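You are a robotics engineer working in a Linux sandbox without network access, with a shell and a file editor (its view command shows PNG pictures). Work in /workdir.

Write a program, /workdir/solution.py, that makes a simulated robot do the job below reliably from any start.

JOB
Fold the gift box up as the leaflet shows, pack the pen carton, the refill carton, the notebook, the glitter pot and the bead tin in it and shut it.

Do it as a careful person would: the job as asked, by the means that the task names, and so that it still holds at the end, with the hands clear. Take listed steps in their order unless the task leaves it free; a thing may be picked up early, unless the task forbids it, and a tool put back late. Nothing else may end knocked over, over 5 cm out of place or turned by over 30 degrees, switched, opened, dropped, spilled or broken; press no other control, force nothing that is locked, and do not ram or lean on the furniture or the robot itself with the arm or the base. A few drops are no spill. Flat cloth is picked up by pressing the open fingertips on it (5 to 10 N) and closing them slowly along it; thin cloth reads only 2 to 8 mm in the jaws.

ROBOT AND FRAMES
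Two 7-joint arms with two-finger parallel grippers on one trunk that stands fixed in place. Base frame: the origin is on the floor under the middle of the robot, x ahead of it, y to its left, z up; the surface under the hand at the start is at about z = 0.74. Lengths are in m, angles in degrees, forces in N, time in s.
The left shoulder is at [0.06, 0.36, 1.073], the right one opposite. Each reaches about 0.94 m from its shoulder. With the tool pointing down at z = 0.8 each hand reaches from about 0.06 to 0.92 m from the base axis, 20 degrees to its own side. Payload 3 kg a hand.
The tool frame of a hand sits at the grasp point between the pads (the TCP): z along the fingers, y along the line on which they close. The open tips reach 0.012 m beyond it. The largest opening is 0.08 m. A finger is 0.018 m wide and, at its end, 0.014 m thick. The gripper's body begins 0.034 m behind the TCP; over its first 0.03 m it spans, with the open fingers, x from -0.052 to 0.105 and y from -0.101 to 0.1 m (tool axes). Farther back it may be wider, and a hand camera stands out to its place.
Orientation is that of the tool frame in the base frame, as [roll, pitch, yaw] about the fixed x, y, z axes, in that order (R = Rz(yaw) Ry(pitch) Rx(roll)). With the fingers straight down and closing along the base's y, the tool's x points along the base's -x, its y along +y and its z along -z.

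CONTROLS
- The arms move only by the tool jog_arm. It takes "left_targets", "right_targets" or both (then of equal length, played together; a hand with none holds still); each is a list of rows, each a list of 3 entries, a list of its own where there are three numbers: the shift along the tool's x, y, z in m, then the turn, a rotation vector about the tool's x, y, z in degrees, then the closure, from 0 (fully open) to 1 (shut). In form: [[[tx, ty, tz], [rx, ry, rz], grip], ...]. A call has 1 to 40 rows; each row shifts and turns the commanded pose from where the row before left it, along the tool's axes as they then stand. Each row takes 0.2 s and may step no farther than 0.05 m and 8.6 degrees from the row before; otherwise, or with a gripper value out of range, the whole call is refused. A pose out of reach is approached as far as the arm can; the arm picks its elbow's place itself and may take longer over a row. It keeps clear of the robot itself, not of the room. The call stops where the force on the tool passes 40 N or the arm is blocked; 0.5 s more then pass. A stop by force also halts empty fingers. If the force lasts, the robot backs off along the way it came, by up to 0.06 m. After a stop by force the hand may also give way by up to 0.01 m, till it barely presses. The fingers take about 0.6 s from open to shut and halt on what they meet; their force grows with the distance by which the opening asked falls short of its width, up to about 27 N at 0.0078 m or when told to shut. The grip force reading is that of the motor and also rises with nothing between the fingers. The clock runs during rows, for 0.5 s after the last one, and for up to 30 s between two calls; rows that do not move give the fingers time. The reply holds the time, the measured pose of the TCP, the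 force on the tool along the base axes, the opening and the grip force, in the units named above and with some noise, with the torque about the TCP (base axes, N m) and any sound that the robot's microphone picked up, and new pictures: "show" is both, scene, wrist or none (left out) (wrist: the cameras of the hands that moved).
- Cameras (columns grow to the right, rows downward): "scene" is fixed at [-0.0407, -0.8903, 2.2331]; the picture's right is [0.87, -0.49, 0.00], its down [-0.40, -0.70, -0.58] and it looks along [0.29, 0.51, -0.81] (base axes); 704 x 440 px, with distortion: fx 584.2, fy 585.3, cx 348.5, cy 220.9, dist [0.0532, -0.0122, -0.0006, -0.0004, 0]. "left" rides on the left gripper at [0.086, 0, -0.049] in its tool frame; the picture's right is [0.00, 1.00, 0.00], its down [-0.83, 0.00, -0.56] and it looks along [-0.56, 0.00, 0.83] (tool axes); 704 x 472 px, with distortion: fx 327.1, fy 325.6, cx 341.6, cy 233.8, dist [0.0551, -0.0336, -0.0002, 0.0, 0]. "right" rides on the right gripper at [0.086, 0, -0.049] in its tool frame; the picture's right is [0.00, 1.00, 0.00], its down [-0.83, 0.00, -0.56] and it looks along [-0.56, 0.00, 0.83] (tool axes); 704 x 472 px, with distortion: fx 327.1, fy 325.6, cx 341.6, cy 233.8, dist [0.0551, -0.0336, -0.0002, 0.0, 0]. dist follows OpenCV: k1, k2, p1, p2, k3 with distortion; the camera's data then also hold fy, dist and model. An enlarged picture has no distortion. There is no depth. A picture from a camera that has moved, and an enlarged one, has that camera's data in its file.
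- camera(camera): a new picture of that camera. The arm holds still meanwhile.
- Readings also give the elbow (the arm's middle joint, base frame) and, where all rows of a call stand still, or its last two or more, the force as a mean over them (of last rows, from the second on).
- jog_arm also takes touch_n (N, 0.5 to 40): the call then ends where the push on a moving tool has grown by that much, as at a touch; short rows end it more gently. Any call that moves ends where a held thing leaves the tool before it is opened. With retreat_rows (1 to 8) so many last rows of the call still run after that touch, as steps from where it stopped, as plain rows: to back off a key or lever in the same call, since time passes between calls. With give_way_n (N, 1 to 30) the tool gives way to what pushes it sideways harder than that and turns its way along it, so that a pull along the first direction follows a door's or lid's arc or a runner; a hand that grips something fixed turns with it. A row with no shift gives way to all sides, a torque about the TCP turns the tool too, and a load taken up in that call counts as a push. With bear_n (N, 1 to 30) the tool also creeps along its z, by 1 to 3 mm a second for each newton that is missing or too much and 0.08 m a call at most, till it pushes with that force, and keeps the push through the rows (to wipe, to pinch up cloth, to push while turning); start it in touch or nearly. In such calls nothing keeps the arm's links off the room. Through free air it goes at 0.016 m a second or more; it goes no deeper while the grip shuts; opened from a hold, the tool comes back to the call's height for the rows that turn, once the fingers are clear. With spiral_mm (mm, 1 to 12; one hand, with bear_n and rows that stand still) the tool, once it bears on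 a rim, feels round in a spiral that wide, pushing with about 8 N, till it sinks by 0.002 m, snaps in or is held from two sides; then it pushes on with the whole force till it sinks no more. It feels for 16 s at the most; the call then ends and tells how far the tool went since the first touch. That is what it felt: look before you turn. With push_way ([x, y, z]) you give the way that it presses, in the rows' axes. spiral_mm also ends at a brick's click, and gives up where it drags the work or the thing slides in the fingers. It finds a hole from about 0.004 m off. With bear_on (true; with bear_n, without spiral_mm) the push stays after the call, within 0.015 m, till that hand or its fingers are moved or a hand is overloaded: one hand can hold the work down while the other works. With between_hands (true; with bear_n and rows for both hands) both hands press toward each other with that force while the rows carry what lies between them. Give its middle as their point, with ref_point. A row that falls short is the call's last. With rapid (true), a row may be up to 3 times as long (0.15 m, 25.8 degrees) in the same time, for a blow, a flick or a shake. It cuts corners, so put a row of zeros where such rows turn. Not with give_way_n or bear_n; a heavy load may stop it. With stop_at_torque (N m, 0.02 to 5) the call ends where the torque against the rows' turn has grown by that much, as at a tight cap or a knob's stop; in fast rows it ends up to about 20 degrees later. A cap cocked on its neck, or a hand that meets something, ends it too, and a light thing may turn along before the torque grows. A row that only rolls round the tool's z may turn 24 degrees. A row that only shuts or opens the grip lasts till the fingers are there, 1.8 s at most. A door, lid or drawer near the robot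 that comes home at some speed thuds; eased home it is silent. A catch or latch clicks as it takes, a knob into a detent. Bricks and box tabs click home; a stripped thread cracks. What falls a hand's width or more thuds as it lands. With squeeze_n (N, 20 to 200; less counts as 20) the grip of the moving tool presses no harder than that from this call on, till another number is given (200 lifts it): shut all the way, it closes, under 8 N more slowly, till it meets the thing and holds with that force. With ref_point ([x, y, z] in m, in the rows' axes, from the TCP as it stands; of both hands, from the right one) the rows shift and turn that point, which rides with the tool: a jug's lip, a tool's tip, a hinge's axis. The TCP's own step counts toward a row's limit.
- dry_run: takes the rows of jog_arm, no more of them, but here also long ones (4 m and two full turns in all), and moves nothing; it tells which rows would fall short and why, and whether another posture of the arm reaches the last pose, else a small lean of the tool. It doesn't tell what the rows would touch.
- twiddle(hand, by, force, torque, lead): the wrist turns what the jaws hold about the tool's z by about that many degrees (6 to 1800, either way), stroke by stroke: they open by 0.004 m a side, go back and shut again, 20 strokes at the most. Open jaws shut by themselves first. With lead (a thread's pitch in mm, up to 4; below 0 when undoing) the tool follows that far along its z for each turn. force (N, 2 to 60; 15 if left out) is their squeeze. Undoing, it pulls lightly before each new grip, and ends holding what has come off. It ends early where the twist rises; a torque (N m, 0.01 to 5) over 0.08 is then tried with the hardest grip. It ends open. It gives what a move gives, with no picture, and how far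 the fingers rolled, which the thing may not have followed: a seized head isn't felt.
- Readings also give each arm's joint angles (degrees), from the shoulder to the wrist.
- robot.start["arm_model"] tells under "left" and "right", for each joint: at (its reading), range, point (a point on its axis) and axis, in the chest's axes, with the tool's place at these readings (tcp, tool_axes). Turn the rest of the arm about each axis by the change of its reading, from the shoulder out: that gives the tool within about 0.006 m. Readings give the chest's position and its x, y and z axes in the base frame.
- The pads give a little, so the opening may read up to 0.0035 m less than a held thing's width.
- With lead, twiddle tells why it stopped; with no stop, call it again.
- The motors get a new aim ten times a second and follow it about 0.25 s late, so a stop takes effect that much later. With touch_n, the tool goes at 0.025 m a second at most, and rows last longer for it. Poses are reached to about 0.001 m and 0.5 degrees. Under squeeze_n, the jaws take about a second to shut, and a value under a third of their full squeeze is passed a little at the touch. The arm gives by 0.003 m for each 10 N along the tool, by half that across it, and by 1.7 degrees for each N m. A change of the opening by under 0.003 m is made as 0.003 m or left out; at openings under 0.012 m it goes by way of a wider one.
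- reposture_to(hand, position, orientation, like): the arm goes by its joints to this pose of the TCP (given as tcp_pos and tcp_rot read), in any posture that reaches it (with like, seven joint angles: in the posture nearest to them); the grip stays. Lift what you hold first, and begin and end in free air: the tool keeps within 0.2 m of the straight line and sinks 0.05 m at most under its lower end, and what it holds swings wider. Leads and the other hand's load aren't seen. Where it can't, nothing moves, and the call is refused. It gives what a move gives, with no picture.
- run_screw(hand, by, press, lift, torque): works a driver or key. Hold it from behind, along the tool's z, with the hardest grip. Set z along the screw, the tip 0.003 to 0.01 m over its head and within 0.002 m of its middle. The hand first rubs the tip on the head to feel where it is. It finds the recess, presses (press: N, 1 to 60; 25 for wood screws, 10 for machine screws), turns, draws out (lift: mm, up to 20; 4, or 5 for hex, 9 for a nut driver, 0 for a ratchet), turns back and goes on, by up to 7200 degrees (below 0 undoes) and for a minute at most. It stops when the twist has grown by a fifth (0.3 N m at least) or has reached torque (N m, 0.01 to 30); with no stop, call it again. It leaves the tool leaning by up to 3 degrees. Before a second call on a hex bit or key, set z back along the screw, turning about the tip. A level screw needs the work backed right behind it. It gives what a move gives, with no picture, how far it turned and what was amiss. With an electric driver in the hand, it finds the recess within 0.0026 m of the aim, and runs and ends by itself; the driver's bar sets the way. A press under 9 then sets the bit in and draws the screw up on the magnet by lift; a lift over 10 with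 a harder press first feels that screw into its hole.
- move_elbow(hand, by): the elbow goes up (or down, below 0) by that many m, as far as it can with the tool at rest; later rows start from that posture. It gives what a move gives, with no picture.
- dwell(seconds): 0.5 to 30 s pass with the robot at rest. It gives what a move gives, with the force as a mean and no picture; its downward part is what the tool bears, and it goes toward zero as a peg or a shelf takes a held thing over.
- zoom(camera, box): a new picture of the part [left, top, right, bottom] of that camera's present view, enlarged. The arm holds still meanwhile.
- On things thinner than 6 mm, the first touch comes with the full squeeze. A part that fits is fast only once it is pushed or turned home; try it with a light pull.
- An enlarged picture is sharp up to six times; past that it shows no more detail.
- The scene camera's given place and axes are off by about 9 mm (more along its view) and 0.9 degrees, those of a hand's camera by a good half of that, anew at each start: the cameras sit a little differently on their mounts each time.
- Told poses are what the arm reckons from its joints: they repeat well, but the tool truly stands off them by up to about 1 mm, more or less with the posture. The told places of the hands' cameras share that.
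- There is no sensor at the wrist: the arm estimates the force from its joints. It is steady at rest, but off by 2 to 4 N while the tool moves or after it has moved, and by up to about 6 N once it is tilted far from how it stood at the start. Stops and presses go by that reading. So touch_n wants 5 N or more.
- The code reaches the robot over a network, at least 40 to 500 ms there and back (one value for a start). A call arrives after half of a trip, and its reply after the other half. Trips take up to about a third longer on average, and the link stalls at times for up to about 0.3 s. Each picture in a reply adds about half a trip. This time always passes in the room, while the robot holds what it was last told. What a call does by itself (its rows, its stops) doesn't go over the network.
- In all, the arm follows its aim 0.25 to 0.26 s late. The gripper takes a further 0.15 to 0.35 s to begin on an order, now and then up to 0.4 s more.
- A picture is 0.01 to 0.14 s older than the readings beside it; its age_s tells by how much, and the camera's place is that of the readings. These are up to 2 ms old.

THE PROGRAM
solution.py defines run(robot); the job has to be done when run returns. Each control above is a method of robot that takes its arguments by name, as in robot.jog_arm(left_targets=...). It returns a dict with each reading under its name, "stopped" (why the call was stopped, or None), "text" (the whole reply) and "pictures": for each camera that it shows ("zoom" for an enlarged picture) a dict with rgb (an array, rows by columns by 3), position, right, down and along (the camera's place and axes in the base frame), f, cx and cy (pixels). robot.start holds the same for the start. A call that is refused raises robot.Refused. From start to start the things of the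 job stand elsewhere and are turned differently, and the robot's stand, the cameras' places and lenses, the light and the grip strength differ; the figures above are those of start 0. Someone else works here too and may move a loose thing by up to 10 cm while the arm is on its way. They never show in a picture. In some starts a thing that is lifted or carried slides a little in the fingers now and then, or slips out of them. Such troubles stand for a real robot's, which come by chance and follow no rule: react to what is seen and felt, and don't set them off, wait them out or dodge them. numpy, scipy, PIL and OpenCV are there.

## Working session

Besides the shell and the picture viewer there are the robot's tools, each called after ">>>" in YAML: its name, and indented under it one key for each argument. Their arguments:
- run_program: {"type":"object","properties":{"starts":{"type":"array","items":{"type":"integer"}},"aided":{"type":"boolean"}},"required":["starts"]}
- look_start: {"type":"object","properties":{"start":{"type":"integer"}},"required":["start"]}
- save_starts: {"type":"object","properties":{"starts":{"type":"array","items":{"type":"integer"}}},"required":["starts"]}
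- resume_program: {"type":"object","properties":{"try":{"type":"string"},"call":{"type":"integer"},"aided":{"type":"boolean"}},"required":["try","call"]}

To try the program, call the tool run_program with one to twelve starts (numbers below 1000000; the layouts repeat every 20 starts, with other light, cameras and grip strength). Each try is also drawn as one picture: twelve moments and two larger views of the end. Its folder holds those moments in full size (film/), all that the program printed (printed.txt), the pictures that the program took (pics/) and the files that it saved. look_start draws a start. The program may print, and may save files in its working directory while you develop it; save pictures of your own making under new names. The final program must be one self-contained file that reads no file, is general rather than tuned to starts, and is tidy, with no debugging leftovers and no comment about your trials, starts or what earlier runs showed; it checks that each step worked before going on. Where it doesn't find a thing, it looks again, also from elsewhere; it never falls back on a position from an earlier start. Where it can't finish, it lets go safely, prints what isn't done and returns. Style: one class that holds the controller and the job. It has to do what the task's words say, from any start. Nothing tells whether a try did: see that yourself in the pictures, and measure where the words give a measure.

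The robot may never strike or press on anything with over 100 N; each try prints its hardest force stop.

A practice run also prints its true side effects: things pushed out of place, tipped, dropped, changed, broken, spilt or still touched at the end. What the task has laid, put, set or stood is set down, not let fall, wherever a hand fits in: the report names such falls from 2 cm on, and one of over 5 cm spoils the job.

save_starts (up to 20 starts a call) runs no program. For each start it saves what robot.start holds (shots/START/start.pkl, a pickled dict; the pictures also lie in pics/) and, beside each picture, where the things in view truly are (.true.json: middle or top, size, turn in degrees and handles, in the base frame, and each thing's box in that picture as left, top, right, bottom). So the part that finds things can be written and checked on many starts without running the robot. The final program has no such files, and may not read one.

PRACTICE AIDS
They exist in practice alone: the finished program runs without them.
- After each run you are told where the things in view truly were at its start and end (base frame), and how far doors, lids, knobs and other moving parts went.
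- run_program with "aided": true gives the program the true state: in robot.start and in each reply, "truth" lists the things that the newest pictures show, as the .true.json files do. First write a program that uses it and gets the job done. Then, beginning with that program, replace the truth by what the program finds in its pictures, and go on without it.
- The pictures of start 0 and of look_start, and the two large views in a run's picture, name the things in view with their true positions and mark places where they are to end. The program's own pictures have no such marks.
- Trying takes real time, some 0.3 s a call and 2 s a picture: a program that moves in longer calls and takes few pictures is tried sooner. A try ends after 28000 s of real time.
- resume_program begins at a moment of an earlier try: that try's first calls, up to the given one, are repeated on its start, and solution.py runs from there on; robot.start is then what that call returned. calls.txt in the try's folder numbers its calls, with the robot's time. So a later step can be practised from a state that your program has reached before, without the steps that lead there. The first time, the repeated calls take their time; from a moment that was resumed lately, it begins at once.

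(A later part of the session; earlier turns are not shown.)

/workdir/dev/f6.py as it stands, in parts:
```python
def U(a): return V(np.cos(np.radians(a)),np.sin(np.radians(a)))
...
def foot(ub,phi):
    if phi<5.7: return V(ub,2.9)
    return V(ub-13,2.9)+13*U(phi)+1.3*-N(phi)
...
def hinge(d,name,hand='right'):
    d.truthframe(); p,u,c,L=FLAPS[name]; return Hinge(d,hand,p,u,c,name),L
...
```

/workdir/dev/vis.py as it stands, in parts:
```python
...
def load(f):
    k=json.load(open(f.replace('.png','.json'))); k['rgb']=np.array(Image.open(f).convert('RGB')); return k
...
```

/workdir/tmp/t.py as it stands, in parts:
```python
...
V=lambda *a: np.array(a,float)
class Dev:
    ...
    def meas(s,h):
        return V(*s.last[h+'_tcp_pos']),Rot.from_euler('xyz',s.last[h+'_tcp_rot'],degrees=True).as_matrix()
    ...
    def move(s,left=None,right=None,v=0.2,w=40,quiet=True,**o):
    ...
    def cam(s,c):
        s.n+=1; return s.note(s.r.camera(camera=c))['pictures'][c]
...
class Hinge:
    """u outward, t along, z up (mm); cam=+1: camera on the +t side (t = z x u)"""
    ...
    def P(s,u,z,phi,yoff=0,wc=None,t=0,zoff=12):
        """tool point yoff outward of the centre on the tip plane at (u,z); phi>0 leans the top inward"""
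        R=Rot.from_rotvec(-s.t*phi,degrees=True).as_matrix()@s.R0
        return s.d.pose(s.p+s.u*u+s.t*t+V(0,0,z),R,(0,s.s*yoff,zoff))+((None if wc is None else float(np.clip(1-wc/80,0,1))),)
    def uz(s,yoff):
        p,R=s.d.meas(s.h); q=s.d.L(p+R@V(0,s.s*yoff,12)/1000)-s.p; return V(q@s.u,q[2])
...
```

View /workdir/runs/030_start8/film.png

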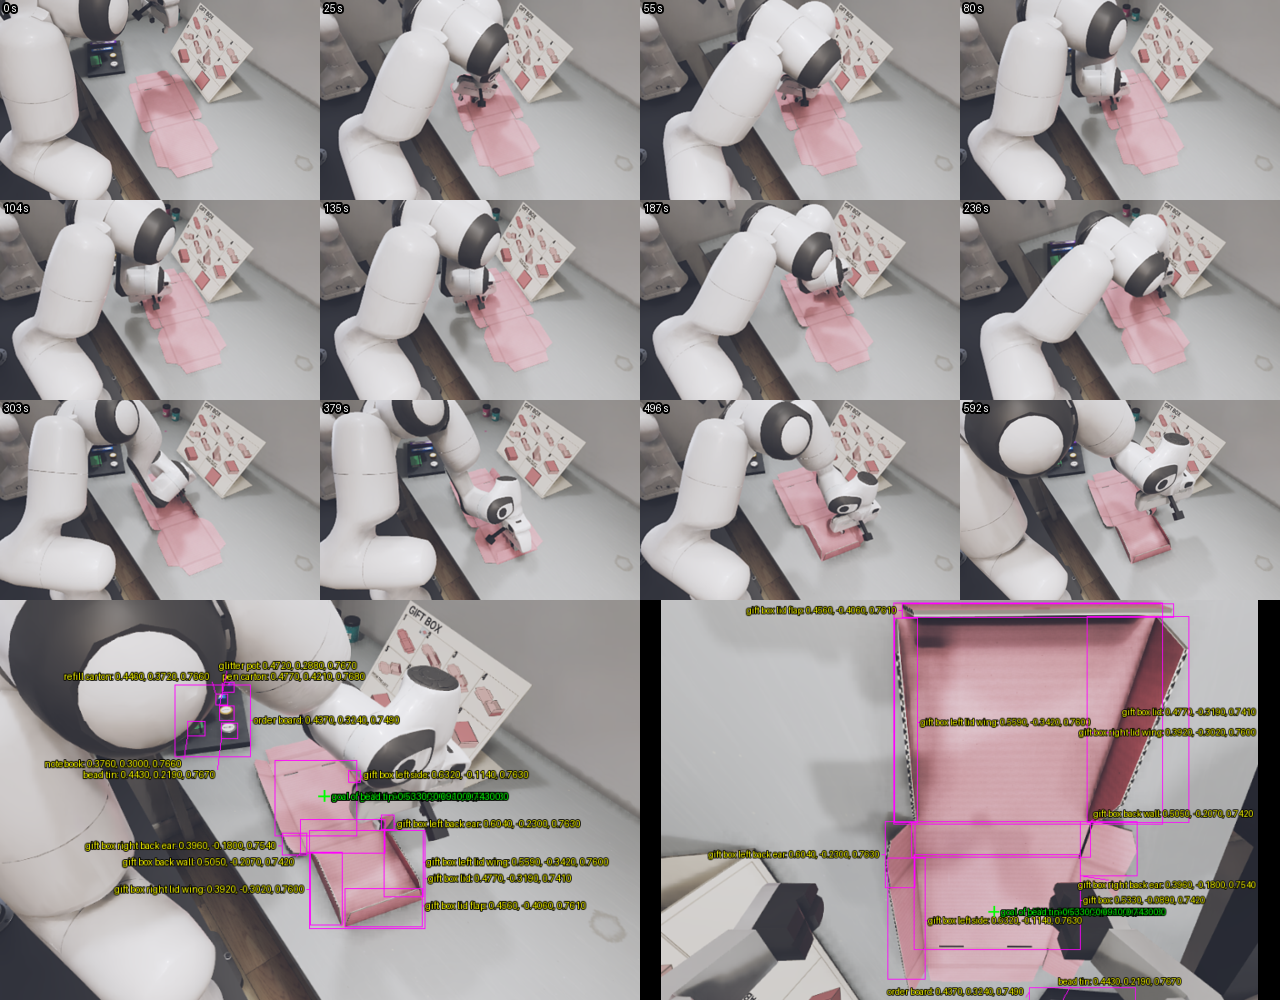

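```bash
cd /workdir; cat dev/f6.py - <<'EOF' | sh dev/mk.sh
def run(robot):
    d=Dev(robot)
    for name in ('left side','left lid wing','right side'):
        H,L=hinge(d,name)
        d.move(right=[H.P(-30,170,0)]); d.cam('right')
        H,L=hinge(d,name)
        d.move(right=[H.P(-30,30,0,wc=0),H.P(-30,6,0,wc=0),H.P(-30,6,0,wc=0)])
        F0=d.B.T@V(*d.last['right_wrist_force']); out=[]
        def go(u,z):
            d.move(right=[H.P(-30+u,z,0,wc=0)]*2,v=0.01)
            F=d.B.T@V(*d.last['right_wrist_force'])-F0; p=H.uz(0); R=d.B.T@d.meas('right')[1]
            out.append(f"({u},{z}) {p[0]+30:.1f},{p[1]:.1f} F{F@H.u:.1f},{F[2]:.1f} l{np.degrees(R[:,2]@H.u):.2f}")
        for z in (3,1,-1,-3,-5): go(0,z)
        for u in (-1,-2,-3,-4,-5,-6,-5,-4,-3,-2,-1,0): go(u,-5)
        print(name,' | '.join(out))
        d.move(right=[H.P(-30,6,0),H.P(-30,170,0,wc=80)])
EOF
```

```text
(no output)
```

>>> run_program:
  starts: [10]
  aided: true

```text
start 10: the program ran to its end; ended at 94 s after 63 calls; force stops 1, the hardest at 40 N; side effects: none; picture: runs/031_start10/film.png
truly, at the start (base frame, m): gift box middle [0.576, -0.201, 0.741], turned 178.0 degrees; pen carton middle [0.607, 0.142, 0.768], turned -171.0 degrees; gift box inside top [0.576, -0.203, 0.743], turned 178.0 degrees; refill carton middle [0.606, 0.2, 0.766], turned -168.0 degrees; notebook middle [0.625, 0.298, 0.766], turned -165.0 degrees; glitter pot middle [0.539, 0.256, 0.767], turned -169.0 degrees; bead tin middle [0.524, 0.329, 0.767], turned -169.0 degrees; gift box left side middle [0.692, -0.205, 0.741], turned to 0.0 degrees (shut 90.0, open 0.0); gift box left front ear middle [0.696, -0.083, 0.741], turned to -0.0 degrees (shut 90.0, open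 0.0); gift box front wall middle [0.581, -0.08, 0.741], turned to -0.0 degrees (shut 90.0, open 0.0); gift box wall top middle [0.582, -0.053, 0.741], turned to -0.0 degrees (shut 90.0, open 0.0); gift box inner wall middle [0.582, -0.026, 0.741], turned to 0.0 degrees (shut 90.0, open 0.0); gift box leaflet middle [0.902, -0.201, 0.873], turned -90.0 degrees; gift box left back ear middle [0.688, -0.325, 0.741], turned to 0.0 degrees (shut 90.0, open 0.0); gift box back wall middle [0.572, -0.322, 0.741], turned to -0.0 degrees (shut 90.0, open 0.0); order board middle [0.587, 0.245, 0.749], turned -169.0 degrees
truly, at the end (base frame, m): gift box middle [0.579, -0.201, 0.742], turned 178.0 degrees; pen carton middle [0.607, 0.142, 0.768], turned -171.0 degrees; gift box inside top [0.579, -0.203, 0.743], turned 178.0 degrees; refill carton middle [0.606, 0.2, 0.766], turned -168.0 degrees; notebook middle [0.625, 0.298, 0.766], turned -165.0 degrees; glitter pot middle [0.539, 0.256, 0.767], turned -169.0 degrees; bead tin middle [0.524, 0.329, 0.767], turned -169.0 degrees; gift box right side middle [0.463, -0.198, 0.742], turned to 0.2 degrees (shut 90.0, open 0.0); gift box right back ear middle [0.46, -0.318, 0.742], turned to 0.1 degrees (shut 90.0, open 0.0); gift box right front ear middle [0.467, -0.075, 0.742], turned to 0.0 degrees (shut 90.0, open 0.0); gift box front wall middle [0.582, -0.08, 0.742], turned to 0.0 degrees (shut 90.0, open 0.0); gift box back wall middle [0.575, -0.322, 0.741], turned to 0.0 degrees (shut 90.0, open 0.0); gift box wall top middle [0.583, -0.053, 0.742], turned to -0.0 degrees (shut 90.0, open 0.0); gift box left side middle [0.694, -0.204, 0.742], turned to 0.1 degrees (shut 90.0, open 0.0); gift box inner wall middle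 [0.584, -0.026, 0.742], turned to -0.0 degrees (shut 90.0, open 0.0); gift box left back ear middle [0.691, -0.324, 0.742], turned to 0.0 degrees (shut 90.0, open 0.0)
truly, parts that move: gift box left side turns from 90 (shut) to 0 (open) degrees: 0 at the start, 0 to 0.1 on the way, 0.1 at the end; gift box left front ear turns from 90 (shut) to 0 (open) degrees: -0 at the start, -0 to -0 on the way, 0 at the end; gift box front wall turns from 90 (shut) to 0 (open) degrees: -0 at the start, -0 to -0 on the way, 0 at the end; gift box wall top turns from 90 (shut) to 0 (open) degrees: -0 at the start, -0 to -0 on the way, -0 at the end; gift box inner wall turns from 90 (shut) to 0 (open) degrees: 0 at the start, 0 to 0 on the way, -0 at the end; gift box left back ear turns from 90 (shut) to 0 (open) degrees: 0 at the start, 0 to 0.1 on the way, 0 at the end; gift box back wall turns from 90 (shut) to 0 (open) degrees: -0 at the start, -0.1 to 0.1 on the way, 0 at the end; gift box right side turns from 90 (shut) to 0 (open) degrees: 0 at the start, 0 to 0.2 on the way, 0.2 at the end
left side (0,3) 0.2,3.5 F0.2,-0.2 l-0.20 | (0,1) 0.2,3.2 F-1.5,4.2 l-0.10 | (0,-1) 0.4,3.1 F-3.3,8.5 l-0.10 | (0,-3) 0.6,3.1 F-4.8,12.8 l-0.10 | (0,-5) 0.6,3.1 F-5.3,16.6 l-0.00 | (-1,-5) 0.6,3.1 F-3.5,16.1 l0.10 | (-2,-5) 0.7,3.1 F0.4,14.9 l0.30 | (-3,-5) 0.7,3.1 F2.5,14.3 l0.30 | (-4,-5) 0.3,3.1 F5.6,13.0 l0.50 | (-5,-5) 0.0,3.1 F5.6,13.1 l0.50 | (-6,-5) -1.2,3.1 F5.8,13.0 l0.50 | (-5,-5) -1.3,3.1 F4.6,13.5 l0.50 | (-4,-5) -1.3,3.1 F0.8,14.9 l0.30 | (-3,-5) -1.3,3.1 F-3.2,16.3 l0.10 | (-2,-5) -1.3,3.1 F-5.2,16.7 l-0.00 | (-1,-5) -1.0,3.1 F-6.4,17.3 l-0.00 | (0,-5) -0.2,3.1 F-6.9,16.9 l-0.00
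left lid wing (0,3) 0.0,3.4 F-0.5,0.7 l-0.30 | (0,1) 0.0,3.3 F-2.1,4.8 l-0.20 | (0,-1) 0.0,3.2 F-4.1,9.3 l-0.20 | (0,-3) 0.1,3.2 F-5.9,13.6 l-0.20 | (0,-5) 0.6,3.1 F-7.8,18.3 l-0.00 | (-1,-5) 0.6,3.1 F-4.0,16.8 l0.10 | (-2,-5) 0.6,3.1 F-1.7,16.0 l0.20 | (-3,-5) 0.6,3.1 F1.9,14.7 l0.40 | (-4,-5) 0.6,3.1 F3.9,13.9 l0.50 | (-5,-5) 0.3,3.2 F5.0,13.6 l0.60 | (-6,-5) -1.0,3.2 F4.9,13.4 l0.60 | (-5,-5) -1.0,3.1 F1.5,14.7 l0.40 | (-4,-5) -1.1,3.1 F-0.6,15.6 l0.30 | (-3,-5) -1.1,3.1 F-2.0,16.0 l0.20 | (-2,-5) -1.0,3.1 F-4.0,16.8 l0.10 | (-1,-5) -1.0,3.1 F-7.6,18.1 l-0.00 | (0,-5) 0.7,3.1 F-7.5,17.3 l-0.00
  call 55 stopped: stopped in row 2 (right hand): the force on the tool passed its limit at 40 N (the readings are from after the stop); the commanded pose is now the measured one
right side (0,3) 0.1,3.6 F-0.2,0.0 l-0.10 | (0,1) 0.1,3.5 F1.3,4.7 l-0.10 | (0,-1) 0.1,3.4 F3.1,10.0 l-0.20 | (0,-3) -0.0,3.4 F4.8,15.4 l-0.20 | (0,-5) -0.0,3.3 F6.5,20.4 l-0.20 | (-1,-5) -1.1,3.2 F7.6,20.4 l-0.20 | (-2,-5) -1.4,3.2 F8.0,20.7 l-0.20 | (-3,-5) -2.7,3.0 F7.7,20.1 l-0.20 | (-4,-5) -2.9,3.0 F8.4,20.7 l-0.20 | (-5,-5) -4.1,3.4 F-0.3,-0.1 l-0.20 | (-6,-5) -5.9,3.1 F8.7,22.0 l-0.30 | (-5,-5) -5.9,3.1 F7.7,22.2 l-0.30 | (-4,-5) -5.9,3.1 F4.2,21.0 l-0.50 | (-3,-5) -6.0,3.1 F0.7,19.7 l-0.60 | (-2,-5) -6.0,3.1 F-1.3,19.1 l-0.70 | (-1,-5) -5.9,3.1 F-4.5,17.9 l-0.90 | (0,-5) -5.9,3.1 F-4.3,17.9 l-0.90
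```

```bash
cd /workdir; python3 - <<'EOF'
import pickle
s=pickle.load(open('shots/0/start.pkl','rb'))
print(s.keys()); print(s['arm_model']['right']); print(s['arm_model'].keys())
EOF
cat dev/f6.py - <<'EOF' | sh dev/mk.sh
def run(robot):
    d=Dev(robot); D=[]
    def rec(h,tag): D.append(dict(h=h,tag=tag,cmd=d.cmd[h],meas=d.meas(h),q=d.last[h+'_joint angles'],F=d.last[h+'_wrist_force'],M=d.last[h+'_moment'],w=d.last[h+'_width']))
    for h,p,u,c,phi in (('right',(91.5,0),(1,0),-1,8),('right',(-91.5,0),(-1,0),1,25),('right',(0,-327),(0,-1),-1,15),('right',(87,-245),(1,0),-1,25),('left',(0,100),(0,1),1,10),('left',(-91,60),(-1,0),1,20)):
        H=Hinge(d,h,p,u,c,'x')
        if h=='left' and D[-1]['h']=='right': d.move(right=[(V(0.45,-0.5,1.05),d.cmd['right'][1])])
        d.move(**{h:[H.P(-30,170,0,wc=70)]})
        B=foot(-40,phi); P=H.P(*(B+35*U(phi)),phi)
        sh=V(0.06,0.36 if h=='left' else -0.36,0); r=P[0]-sh; r[2]=0; r/=np.linalg.norm(r); t=np.cross(V(0,0,1),r)
        def go(a,b,z,tag='c'):
            d.move(**{h:[(P[0]+(r*(a+0.3*min(z,0))+t*b+V(0,0,z))/1000,P[1])]*3},v=0.2 if tag=='a' else 0.01); rec(h,tag)
        go(0,0,8,'a'); go(0,0,3,'f'); go(1,1,3,'f'); go(0,0,2,'f')
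        for z in (-3,-6,-9,-12): go(0,0,z)
        for a,b in((1.5,0),(0,0),(-1.5,0),(0,0),(0,1.5),(0,0),(0,-1.5),(0,0)): go(a,b,-12)
        for z in (-8,-4): go(0,0,z)
        go(0,0,3,'f')
        d.move(**{h:[H.P(-30,170,0)]})
    pickle.dump((D,robot.start['arm_model'],robot.start['chest position'],robot.start['chest axes']),open('comp.pkl','wb'))
EOF
```

```text
dict_keys(['stopped', 'text', 'time_s', 'left_tcp_pos', 'left_tcp_rot', 'left_wrist_force', 'left_moment', 'left_width', 'left_finger_force', 'left_joint angles', 'left_elbow', 'right_tcp_pos', 'right_tcp_rot', 'right_wrist_force', 'right_moment', 'right_width', 'right_finger_force', 'right_joint angles', 'right_elbow', 'chest position', 'chest axes', 'pictures', 'arm_model'])
{'at': [29.17, 20.05, 4.71, 99.95, -1.87, 60.09, 34.54], 'range': [[-164.0, 164.0], [-99.0, 99.0], [-164.0, 164.0], [6.0, 174.0], [-164.0, 164.0], [-33.0, 179.0], [-209.0, 119.0]], 'point': [[0.06, -0.36, 0.0], [0.06, -0.36, 0.0], [0.1546, -0.3072, 0.2968], [0.2187, -0.2636, 0.2686], [0.5283, -0.0538, 0.1485], [0.5283, -0.0538, 0.1485], [0.6008, -0.004, 0.0415]], 'axis': [[0.0, 0.0, 1.0], [-0.4875, 0.8731, 0.0], [0.2994, 0.1672, 0.9394], [-0.5532, 0.8326, 0.0282], [0.714, 0.4913, -0.4989], [-0.567, 0.8237, -0.0002], [-0.0002, -0.0003, -1.0]], 'slides': [False, False, False, False, False, False, False], 'tcp': [0.6008, -0.004, -0.0585], 'tool_axes': [[-1.0, -0.0001, 0.0002], [-0.0001, 1.0, -0.0003], [-0.0002, -0.0003, -1.0]]}
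dict_keys(['left', 'right'])
```

>>> run_program:
  starts: [8]
  aided: true

```text
start 8: the program ran to its end; ended at 192 s after 127 calls; force stops 0; side effects: none; picture: runs/032_start8/film.png
truly, at the start (base frame, m): gift box middle [0.529, -0.111, 0.741], turned 164.0 degrees; pen carton middle [0.477, 0.421, 0.768], turned -24.0 degrees; gift box inside top [0.529, -0.113, 0.743], turned 164.0 degrees; refill carton middle [0.446, 0.372, 0.766], turned -22.0 degrees; notebook middle [0.376, 0.3, 0.766], turned -18.0 degrees; glitter pot middle [0.472, 0.288, 0.767], turned -22.0 degrees; bead tin middle [0.443, 0.219, 0.767], turned -22.0 degrees; order board middle [0.437, 0.324, 0.749], turned -22.0 degrees; gift box front wall middle [0.563, 0.005, 0.741], turned to -0.0 degrees (shut 90.0, open 0.0); gift box wall top middle [0.571, 0.031, 0.741], turned to -0.0 degrees (shut 90.0, open 0.0); gift box inner wall middle [0.579, 0.057, 0.741], turned to 0.0 degrees (shut 90.0, open 0.0); gift box left front ear middle [0.675, -0.026, 0.741], turned to -0.0 degrees (shut 90.0, open 0.0); gift box right front ear middle [0.453, 0.039, 0.741], turned to -0.0 degrees (shut 90.0, open 0.0); gift box leaflet middle [0.829, -0.057, 0.873], turned -102.0 degrees; gift box left side middle [0.64, -0.144, 0.741], turned to 0.0 degrees (shut 90.0, open 0.0); gift box right side middle [0.418, -0.078, 0.741], turned to 0.0 degrees (shut 90.0, open 0.0)
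truly, at the end (base frame, m): gift box middle [0.528, -0.111, 0.741], turned 164.0 degrees; pen carton middle [0.477, 0.421, 0.768], turned -24.0 degrees; gift box inside top [0.528, -0.113, 0.743], turned 164.0 degrees; refill carton middle [0.446, 0.372, 0.766], turned -22.0 degrees; notebook middle [0.376, 0.3, 0.766], turned -18.0 degrees; glitter pot middle [0.472, 0.288, 0.767], turned -22.0 degrees; bead tin middle [0.443, 0.219, 0.767], turned -22.0 degrees; gift box right side middle [0.417, -0.079, 0.742], turned to 0.0 degrees (shut 90.0, open 0.0); gift box right front ear middle [0.452, 0.039, 0.742], turned to 0.0 degrees (shut 90.0, open 0.0); gift box front wall middle [0.563, 0.005, 0.742], turned to 0.0 degrees (shut 90.0, open 0.0); gift box wall top middle [0.57, 0.031, 0.742], turned to -0.0 degrees (shut 90.0, open 0.0); gift box inner wall middle [0.578, 0.057, 0.742], turned to -0.0 degrees (shut 90.0, open 0.0); gift box left side middle [0.639, -0.144, 0.742], turned to 0.0 degrees (shut 90.0, open 0.0); gift box left front ear middle [0.674, -0.026, 0.742], turned to 0.0 degrees (shut 90.0, open 0.0); gift box right back ear middle [0.384, -0.194, 0.742], turned to 0.0 degrees (shut 90.0, open 0.0); gift box back wall middle [0.494, -0.227, 0.741], turned to -0.0 degrees (shut 90.0, open 0.0)
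truly, parts that move: gift box front wall turns from 90 (shut) to 0 (open) degrees: -0 at the start, -0 to -0 on the way, 0 at the end; gift box wall top turns from 90 (shut) to 0 (open) degrees: -0 at the start, -0 to -0 on the way, -0 at the end; gift box inner wall turns from 90 (shut) to 0 (open) degrees: 0 at the start, 0 to 0 on the way, -0 at the end; gift box left front ear turns from 90 (shut) to 0 (open) degrees: -0 at the start, -0 to -0 on the way, 0 at the end; gift box right front ear turns from 90 (shut) to 0 (open) degrees: -0 at the start, -0 to -0 on the way, 0 at the end; gift box left side turns from 90 (shut) to 0 (open) degrees: 0 at the start, 0 to 0 on the way, 0 at the end; gift box right side turns from 90 (shut) to 0 (open) degrees: 0 at the start, 0 to 0.1 on the way, 0 at the end; gift box left back ear turns from 90 (shut) to 0 (open) degrees: 0 at the start, 0 to 0 on the way, 0 at the end
```

```bash
cd /workdir; cat > tmp/fit.py <<'EOF'
import pickle,numpy as np
from scipy.spatial.transform import Rotation as Rot
from scipy.optimize import least_squares
np.set_printoptions(precision=3,suppress=True,linewidth=200)
D,AM,cp,ca=pickle.load(open('runs/032_start8/comp.pkl','rb'))
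def fk(h,q):
    m=AM[h]; P=np.array(m['point']); A=np.array(m['axis']); A/=np.linalg.norm(A,axis=1)[:,None]; t=np.array(m['tcp'])
    for i in range(7):
        R=Rot.from_rotvec(A[i]*np.radians(q[i]-m['at'][i])).as_matrix()
        P[i+1:]=(P[i+1:]-P[i])@R.T+P[i]; A[i+1:]=A[i+1:]@R.T; t=R@(t-P[i])+P[i]
    return t+cp,np.vstack([np.cross(A,t-P).T,A.T])
S=[];W0=None
for r in D:
    t,J=fk(r['h'],r['q']); W=-np.r_[r['F'],r['M']]
    dl=np.r_[r['cmd'][0]-r['meas'][0],Rot.from_matrix(r['cmd'][1]@r['meas'][1].T).as_rotvec()]
    if r['tag'] in 'af': W0=W; print(r['h'],r['tag'],'fk err',(t-r['meas'][0])*1000,'dl',dl[:3]*1000,np.degrees(dl[3:]),'W',W); continue
    S.append((J,W-W0,dl))
wt=np.r_[1000,1000,1000,[57.3*2]*3]
def res(c): return np.concatenate([(J@(c/1000*(J.T@W))-dl)*wt for J,W,dl in S])
f=least_squares(res,np.ones(7)); print('joint K',1000/f.x,'rms',f.fun.reshape(-1,6).std(0),'raw',np.array([s[2]*wt for s in S]).std(0))
print(f.fun.reshape(-1,6)[:14]); 
for J,W,dl in S[:14]: print(W,dl*wt)
EOF
python3 tmp/fit.py
```

```text
right a fk err [-0.733  0.421 -0.017] dl [-0.331 -0.003 -0.224] [-0.028 -0.096 -0.   ] W [ 0.6  -0.   -0.3   0.23  0.1  -0.17]
right f fk err [0.204 0.321 0.549] dl [-0.531  0.197  0.376] [-0.028 -0.096 -0.   ] W [-0.3  -0.5  -1.4   0.2  -0.1  -0.22]
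right f fk err [0.264 0.834 0.425] dl [-0.386  0.701  0.276] [-0.028 -0.096 -0.   ] W [-0.4  -1.2  -0.7   0.29 -0.1  -0.19]
right f fk err [-0.244 -0.916 -0.646] dl [-0.631  0.097  0.076] [-0.055 -0.192  0.1  ] W [ 0.4  -1.3  -1.    0.18 -0.05 -0.14]
right f fk err [-0.152 -0.299  0.118] dl [-0.231 -0.203 -0.324] [-0.028 -0.096 -0.   ] W [-0.9  -1.1   0.4   0.32 -0.13 -0.05]
right a fk err [-0.319 -0.215 -0.11 ] dl [ 0.421  0.357 -0.417] [-0.  -0.   0.1] W [ 0.8  -1.6   0.5   0.3  -0.   -0.04]
right f fk err [-0.655  0.299 -0.095] dl [-0.479  0.657 -0.317] [0.028 0.096 0.1  ] W [ 1.8  -1.5   0.2   0.34  0.14 -0.1 ]
right f fk err [-0.5   -0.127 -0.513] dl [ 0.08   0.547 -0.417] [0.028 0.096 0.1  ] W [ 1.8  -1.1   0.1   0.22  0.13 -0.12]
right f fk err [0.386 0.75  0.468] dl [-0.179  0.757 -0.417] [0.028 0.096 0.1  ] W [ 1.9  -1.1   1.    0.21  0.07 -0.16]
right f fk err [-0.262  0.447  0.016] dl [-0.479  0.357 -0.117] [0.028 0.096 0.1  ] W [ 1.   -1.1   0.4   0.26  0.14 -0.08]
right a fk err [-0.513 -0.084 -0.17 ] dl [-0.741  0.408  0.059] [ 0. -0.  0.] W [ 0.5  -1.3  -1.5   0.2   0.09 -0.25]
right f fk err [ 0.004  0.035 -0.265] dl [-0.541  0.508 -0.341] [ 0. -0.  0.] W [-0.3  -1.9  -1.    0.41 -0.02 -0.19]
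right f fk err [-0.464  0.508 -0.355] dl [ 0.194  0.651 -0.341] [ 0. -0.  0.] W [-0.1  -1.8  -0.9   0.39  0.05 -0.17]
right f fk err [0.432 0.288 0.235] dl [-0.641  0.508 -0.041] [-0.096  0.028  0.   ] W [-0.8  -1.   -0.9   0.36 -0.14 -0.19]
right f fk err [-0.345 -0.173 -0.269] dl [-0.441  0.208  0.759] [ 0. -0.  0.] W [-0.6  -0.3   0.1   0.24 -0.04  0.01]
right a fk err [-0.072  0.095 -0.053] dl [-0.378  0.075  0.183] [-0.22  -0.041 -0.1  ] W [-0.5  -0.4   0.5   0.4   0.07 -0.25]
right f fk err [-0.366 -0.335 -0.071] dl [-0.278  0.075 -0.117] [-0.22  -0.041 -0.1  ] W [ 0.4  -0.   -0.6   0.26  0.03 -0.24]
right f fk err [-0.307 -0.359  0.17 ] dl [-0.664  0.761 -0.217] [-0.22  -0.041 -0.1  ] W [ 0.1  -0.3  -0.3   0.23  0.02 -0.19]
right f fk err [-0.5    0.553 -0.352] dl [-0.278  0.675 -0.117] [-0.247 -0.137 -0.1  ] W [ 0.8  -0.8  -0.9   0.26  0.02 -0.1 ]
right f fk err [-0.107  0.711  0.102] dl [0.222 0.575 0.283] [-0.069  0.124  0.   ] W [ 0.4  -0.9   1.    0.19  0.15 -0.12]
left a fk err [ 0.023  0.165 -0.019] dl [ 0.372 -0.167  0.973] [-0.055 -0.192  0.1  ] W [-1.    1.6  -0.7  -0.29 -0.15 -0.13]
left f fk err [0.612 0.612 0.123] dl [ 0.472 -0.267  0.173] [-0.055 -0.192  0.1  ] W [-1.5  -1.3  -0.3   0.08 -0.11 -0.11]
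left f fk err [-0.129 -0.016 -0.43 ] dl [ 0.175 -0.187  0.073] [-0.055 -0.192  0.1  ] W [-0.8   0.5  -0.2  -0.1  -0.2   0.01]
left f fk err [-0.496 -0.217 -0.509] dl [ 0.072  0.033 -0.027] [ 0.041 -0.22   0.1  ] W [-1.4  -0.   -0.4  -0.07 -0.22  0.04]
left f fk err [-0.512 -0.145 -0.571] dl [0.272 0.133 1.073] [ 0.041 -0.22   0.1  ] W [-0.   -0.   -0.8   0.02 -0.16  0.02]
left a fk err [ 0.188  0.518 -0.495] dl [-0.53  -0.126  0.972] [0.055 0.192 0.2  ] W [-0.1   1.1  -0.9  -0.13  0.01 -0.01]
left f fk err [-0.499 -0.628  0.319] dl [-0.63  -0.326  0.972] [0.083 0.288 0.2  ] W [-0.1   1.7  -0.1  -0.01 -0.03  0.04]
left f fk err [-0.01   0.384 -0.323] dl [-0.016  0.405  0.872] [0.083 0.288 0.2  ] W [ 0.2  -0.4  -0.6   0.25 -0.   -0.05]
left f fk err [ 0.309  0.131 -0.298] dl [-0.73  -0.226  0.372] [0.111 0.384 0.2  ] W [-0.6   0.6  -0.8   0.15 -0.06  0.02]
left f fk err [ 0.133 -0.439 -0.081] dl [-0.63  -0.226  1.072] [ 0.096 -0.028  0.1  ] W [-1.5   0.2   0.2  -0.02 -0.23  0.02]
joint K [-4049.894   513.014   988.476  -872.613   159.339   368.51     48.411] rms [0.66  0.68  1.569 1.518 2.16  0.458] raw [1.016 1.427 2.51  2.049 2.125 0.212]
[[-0.314 -0.181 -0.42   0.374  1.548 -0.045]
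 [-0.285  0.431 -0.101  0.437  2.505 -0.085]
 [-0.453  0.301 -0.605  0.488  3.389 -0.073]
 [-0.518  0.631 -0.068  0.547  3.977 -0.051]
 [-1.709 -0.143 -0.131  0.523  4.347  0.088]
 [-0.433  0.393 -0.233  0.475  3.991  0.365]
 [ 1.     0.754 -0.233  0.507  3.792  0.23 ]
 [-0.601  0.579 -0.018  0.44   3.794  0.158]
 [-0.526  0.13  -0.109  0.459  4.054  0.14 ]
 [-0.62   0.686 -0.087  0.429  3.807  0.39 ]
 [-0.477  0.455 -0.139  0.511  4.12   0.182]
 [-0.54   0.512 -0.109  0.465  3.992  0.288]
 [-0.565  0.24  -0.943  0.451  3.305  0.167]
 [-0.358 -0.435 -0.378  0.348  2.064  0.1  ]]
[-1.3   0.5  -6.9  -0.01 -0.34 -0.03] [-0.964 -0.145 -3.524 -0.66  -0.851 -0.002]
[ -1.     1.8  -11.2   -0.06  -0.53  -0.07] [-1.897 -0.786 -6.024 -0.826 -1.428 -0.003]
[ -1.4    1.8  -16.7   -0.09  -0.76  -0.07] [-2.729 -1.128 -8.624 -1.128 -1.757 -0.005]
[ -3.3    1.9  -20.2   -0.13  -0.85  -0.08] [ -3.362  -1.57  -11.524  -1.375  -1.894  -0.008]
[ -0.1    2.6  -21.3   -0.12  -0.93  -0.09] [ -2.374  -1.    -11.324  -1.291  -2.335  -0.207]
[ -2.5    1.4  -20.4   -0.12  -0.77   0.01] [ -3.462  -1.57  -11.424  -1.374  -1.896  -0.208]
[ -4.3    0.   -19.6   -0.15  -0.69   0.04] [ -4.65   -2.139 -11.524  -1.513  -1.647  -0.009]
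[ -3.3    1.6  -19.9   -0.12  -0.71   0.  ] [ -3.262  -1.57  -11.524  -1.32   -1.702  -0.007]
[ -3.3    4.3  -20.5   -0.1   -0.72  -0.05] [ -3.731  -0.282 -11.524  -1.183  -1.95   -0.006]
[ -3.4    1.6  -20.    -0.12  -0.72   0.01] [ -3.262  -1.67  -11.524  -1.319  -1.703  -0.207]
[ -1.5   -2.   -20.1   -0.19  -0.76   0.07] [ -2.993  -2.857 -11.524  -1.623  -2.032  -0.01 ]
[ -2.9    1.6  -20.2   -0.16  -0.75   0.04] [ -3.362  -1.57  -11.524  -1.375  -1.894  -0.008]
[ -1.5    1.2  -15.3   -0.1   -0.58   0.02] [-2.352 -1.114 -7.724 -1.128 -1.757 -0.005]
[-0.2  -0.1  -8.4  -0.06 -0.33  0.03] [-1.142 -0.359 -4.324 -0.77  -1.236 -0.002]
```

```bash
cd /workdir; cat > tmp/fit2.py <<'EOF'
exec(open('tmp/fit.py').read().split('S=[]')[0])
S=[];fr=[]
for i,r in enumerate(D):
    t,J=fk(r['h'],r['q']); W=-np.r_[r['F'],r['M']]
    dl=np.r_[r['cmd'][0]-r['meas'][0],Rot.from_matrix(r['cmd'][1]@r['meas'][1].T).as_rotvec()]
    if r['tag']=='a': fr=[]
    if r['tag'] in 'af': fr.append(W); continue
    S.append((J,W-np.mean(fr,0),dl,r['meas'][1]))
wt=np.r_[1000,1000,1000,[57.3*2]*3]
def skew(v): return np.array([[0,-v[2],v[1]],[v[2],0,-v[0]],[-v[1],v[0],0]])
def shift(R,z):
    T=np.eye(6); T[:3,3:]=-skew(R[:,2]*z); return T
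def m1(p,J,R):
    Jf=shift(R,p[9]*0.1)@J; K=Jf.T@np.diag([np.exp(p[7])]*3+[np.exp(p[8])]*3)@Jf+np.diag(np.exp(p[:7])); return J@np.linalg.solve(K,J.T)
def m2(p,J,R):
    T=np.linalg.inv(shift(R,p[9]*0.1)); return J@np.diag(np.exp(-p[:7]))@J.T+T@np.diag([np.exp(-p[7])]*3+[np.exp(-p[8])]*3)@T.T
def m3(p,J,R): return J@np.diag(np.exp(-p[:7]))@J.T
for m,p0 in((m1,np.r_[np.log([300]*4+[50]*3),np.log([1000,10]),-1]),(m2,np.r_[np.log([1000]*4+[200]*3),np.log([10000,100]),0]),(m3,np.r_[np.log([600]*4+[100]*3),0,0,0])):
    f=least_squares(lambda p:np.concatenate([(m(p,J,R)@W-dl)*wt for J,W,dl,R in S]+[0.02*(p-p0)]),p0)
    print(m.__name__,np.exp(f.x[:9]).round(0),f.x[9]*0.1,f.fun[:-10].reshape(-1,6).std(0))
for i in range(0,len(S),14):
    for k in (1,3,4,6,8,10): J,W,dl,R=S[i+k]; print(W,dl*wt/np.r_[1,1,1,2,2,2])
    print()
EOF
python3 tmp/fit2.py
```

```text
m1 [    723.      76.   98644.     198.       2. 1833306.       1.    1390.      30.] 0.040893185046874544 [0.676 0.899 1.002 1.048 1.775 0.275]
m2 [3194697.    1413.    2593.    2617.     602.    3155.   88877.    4164.      27.] -0.021948608899208986 [0.481 0.547 0.722 0.29  0.308 0.386]
m3 [ 3193163.      658.     1034. 47346685.      333.  2135737.      361.        1.        1.] 0.0 [0.63  0.704 1.672 1.709 2.108 0.382]
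[ -0.675   1.25  -11.35   -0.105  -0.542  -0.03 ] [-1.897 -0.786 -6.024 -0.413 -0.714 -0.001]
[ -2.975   1.35  -20.35   -0.175  -0.863  -0.04 ] [ -3.362  -1.57  -11.524  -0.688  -0.947  -0.004]
[  0.225   2.05  -21.45   -0.165  -0.943  -0.05 ] [ -2.374  -1.    -11.324  -0.646  -1.168  -0.103]
[ -3.975  -0.55  -19.75   -0.195  -0.703   0.08 ] [ -4.65   -2.139 -11.524  -0.756  -0.824  -0.004]
[ -2.975   3.75  -20.65   -0.145  -0.733  -0.01 ] [ -3.731  -0.282 -11.524  -0.592  -0.975  -0.003]
[ -1.175  -2.55  -20.25   -0.235  -0.773   0.11 ] [ -2.993  -2.857 -11.524  -0.811  -1.016  -0.005]

[  1.125   1.425 -14.55    0.212   0.405  -0.065] [-1.964 -0.361 -5.417  0.305  1.057  0.2  ]
[  1.925   0.825 -24.35    0.273   0.775  -0.095] [-3.749 -1.378 -9.417  0.335  1.881  0.203]
[  3.025   2.625 -24.15    0.342   0.755  -0.055] [-2.612 -0.531 -9.517  0.405  1.757  0.302]
[ -0.075  -0.075 -23.65    0.222   0.905  -0.105] [-4.686 -2.126 -9.417  0.196  2.129  0.107]
[ -0.475   2.625 -22.15    0.212   0.925  -0.015] [-4.197 -0.241 -9.717  0.39   2.073  0.204]
[  2.525  -2.075 -23.95    0.082   0.855   0.015] [-3.001 -2.416 -9.317  0.139  1.937  0.007]

[  1.275   2.4   -14.325  -0.56    0.125   0.   ] [-2.422  0.671 -5.441 -0.975  0.592 -0.003]
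[ -0.525   3.8   -25.525  -0.98    0.305   0.13 ] [-3.902  0.634 -9.641 -1.728  1.227  0.188]
[  4.375   3.2   -28.625  -1.09    0.265   0.07 ] [-2.619  0.315 -9.441 -1.812  0.936 -0.007]
[ -2.925   4.2   -26.025  -1.06    0.375   0.18 ] [-5.186  0.853 -9.541 -1.796  1.351  0.185]
[  0.575   5.8   -27.225  -1.1     0.275   0.07 ] [-3.684  1.718 -9.541 -1.755  1.131  0.19 ]
[  0.475   0.8   -26.625  -1.23    0.255   0.06 ] [-4.021 -0.65  -9.541 -1.949  1.185  0.088]

[ -1.1    -0.225 -13.575  -0.167  -0.465   0.015] [-1.377  0.6   -5.917 -0.55  -0.467 -0.102]
[ -1.8     1.975 -23.975  -0.257  -0.745  -0.055] [ -2.677   0.625 -10.217  -0.577  -0.563  -0.002]
[  0.8     1.975 -24.975  -0.227  -0.905  -0.015] [ -1.777   0.504 -10.217  -0.564  -0.879  -0.003]
[ -4.9     1.075 -25.475  -0.297  -0.745  -0.015] [ -3.977   0.346 -10.217  -0.646  -0.439  -0.003]
[ -1.8     3.175 -25.575  -0.267  -0.845  -0.055] [ -2.856   1.725 -10.117  -0.413  -0.714  -0.001]
[ -2.2    -1.125 -25.075  -0.387  -0.875   0.075] [ -2.898  -1.075 -10.117  -0.701  -0.631  -0.003]

[  2.175  -1.1   -14.3     0.545  -0.11    0.047] [-1.152  0.934 -5.527  1.181 -0.237  0.201]
[  0.275  -1.3   -18.8     0.815  -0.3     0.098] [ -2.876   2.134 -10.827   1.744  -0.087   0.206]
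[  4.575  -4.8   -20.7     0.905  -0.42    0.217] [ -1.789   1.517 -10.727   1.785  -0.309   0.303]
[ -1.125   0.1   -18.5     0.795  -0.26    0.057] [ -4.063   2.952 -10.827   1.868  -0.017   0.108]
[  1.675   0.2   -19.      0.805  -0.32    0.067] [ -2.059   3.121 -10.827   1.841  -0.113   0.106]
[ -0.825  -3.4   -19.6     0.765  -0.27    0.098] [ -3.693   1.247 -10.827   1.744  -0.086   0.106]

[  0.55   -3.05  -14.9     0.125   0.52   -0.11 ] [-2.23   1.018 -5.028  0.415  1.442  0.1  ]
[  1.15   -2.25  -21.5     0.105   0.94    0.06 ] [-3.731  2.462 -9.828  0.744  1.868 -0.003]
[  3.25   -5.25  -23.7     0.155   0.96   -0.09 ] [-3.047  1.626 -9.528  0.618  1.8   -0.102]
[ -0.95   -2.45  -21.5     0.295   0.93   -0.13 ] [-4.515  3.399 -9.828  0.895  2.032 -0.006]
[  1.85   -2.65  -23.2     0.315   0.78   -0.12 ] [-2.894  3.546 -9.728  0.841  1.839  0.095]
[ -0.25   -4.45  -22.3     0.245   0.89   -0.14 ] [-4.668  1.479 -9.728  0.797  2.061 -0.104]
```

```bash
cd /workdir; cat > tmp/fit3.py <<'EOF'
exec(open('tmp/fit2.py').read().split('def m1')[0])
def mk(idx):
    n=max(idx)+1
    def m(p,J,R):
        C=J@np.diag(p[idx]/1000)@J.T; C[:3,:3]+=R@np.diag([p[n],p[n],p[n+1]])@R.T/1000; C[3:,3:]+=np.eye(3)*np.radians(p[n+2]); return C
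    return m,np.r_[np.ones(n)*0.4,0.15,0.3,1.7]
for idx in ([0,1,2,3,4,5,6],[0,0,0,0,1,1,1],[0,0,1,1,2,2,2],[0]*7):
    m,p0=mk(idx)
    f=least_squares(lambda p:np.concatenate([(m(p,J,R)@W-dl)*wt for J,W,dl,R in S]),p0)
    print(idx,f.x,f.fun.reshape(-1,6).std(0),f.cost)
m,p0=mk([0,0,0,0,1,1,1]); f=least_squares(lambda p:np.concatenate([(m(p,J,R)@W-dl)*wt for J,W,dl,R in S]),p0)
print(f.fun.reshape(6,14,6).mean(1)); print(f.fun.reshape(6,14,6).std(1))
EOF
python3 tmp/fit3.py
```

```text
[0, 1, 2, 3, 4, 5, 6] [ -0.365   0.515   0.681   0.524   2.567   0.881 -19.888   0.145   0.282   1.726] [0.373 0.443 0.654 0.257 0.298 0.278] 41.9421902792915
[0, 0, 0, 0, 1, 1, 1] [0.495 1.396 0.141 0.287 1.707] [0.399 0.578 0.653 0.242 0.297 0.36 ] 51.07566499030254
[0, 0, 1, 1, 2, 2, 2] [0.426 0.584 1.293 0.141 0.299 1.715] [0.412 0.549 0.66  0.242 0.294 0.362] 50.3276743503965
[0, 0, 0, 0, 0, 0, 0] [0.53  0.139 0.281 1.71 ] [0.421 0.57  0.69  0.251 0.318 0.354] 53.72266781164102
[[-0.544  0.337  0.419  0.216  0.432  0.237]
 [-0.116  0.252  0.242 -0.263 -0.074 -0.376]
 [ 0.208  0.019 -0.325 -0.123 -0.194  0.245]
 [ 0.057 -0.701  0.241 -0.095 -0.093  0.208]
 [ 0.148  0.36   0.047 -0.065  0.136  0.014]
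 [-0.356 -0.734 -0.591  0.035  0.023 -0.395]]
[[0.358 0.412 0.399 0.043 0.217 0.176]
 [0.279 0.288 0.358 0.237 0.106 0.396]
 [0.245 0.284 0.418 0.194 0.168 0.16 ]
 [0.252 0.302 0.426 0.241 0.173 0.152]
 [0.272 0.309 0.882 0.097 0.24  0.106]
 [0.33  0.429 0.621 0.238 0.326 0.272]]
```

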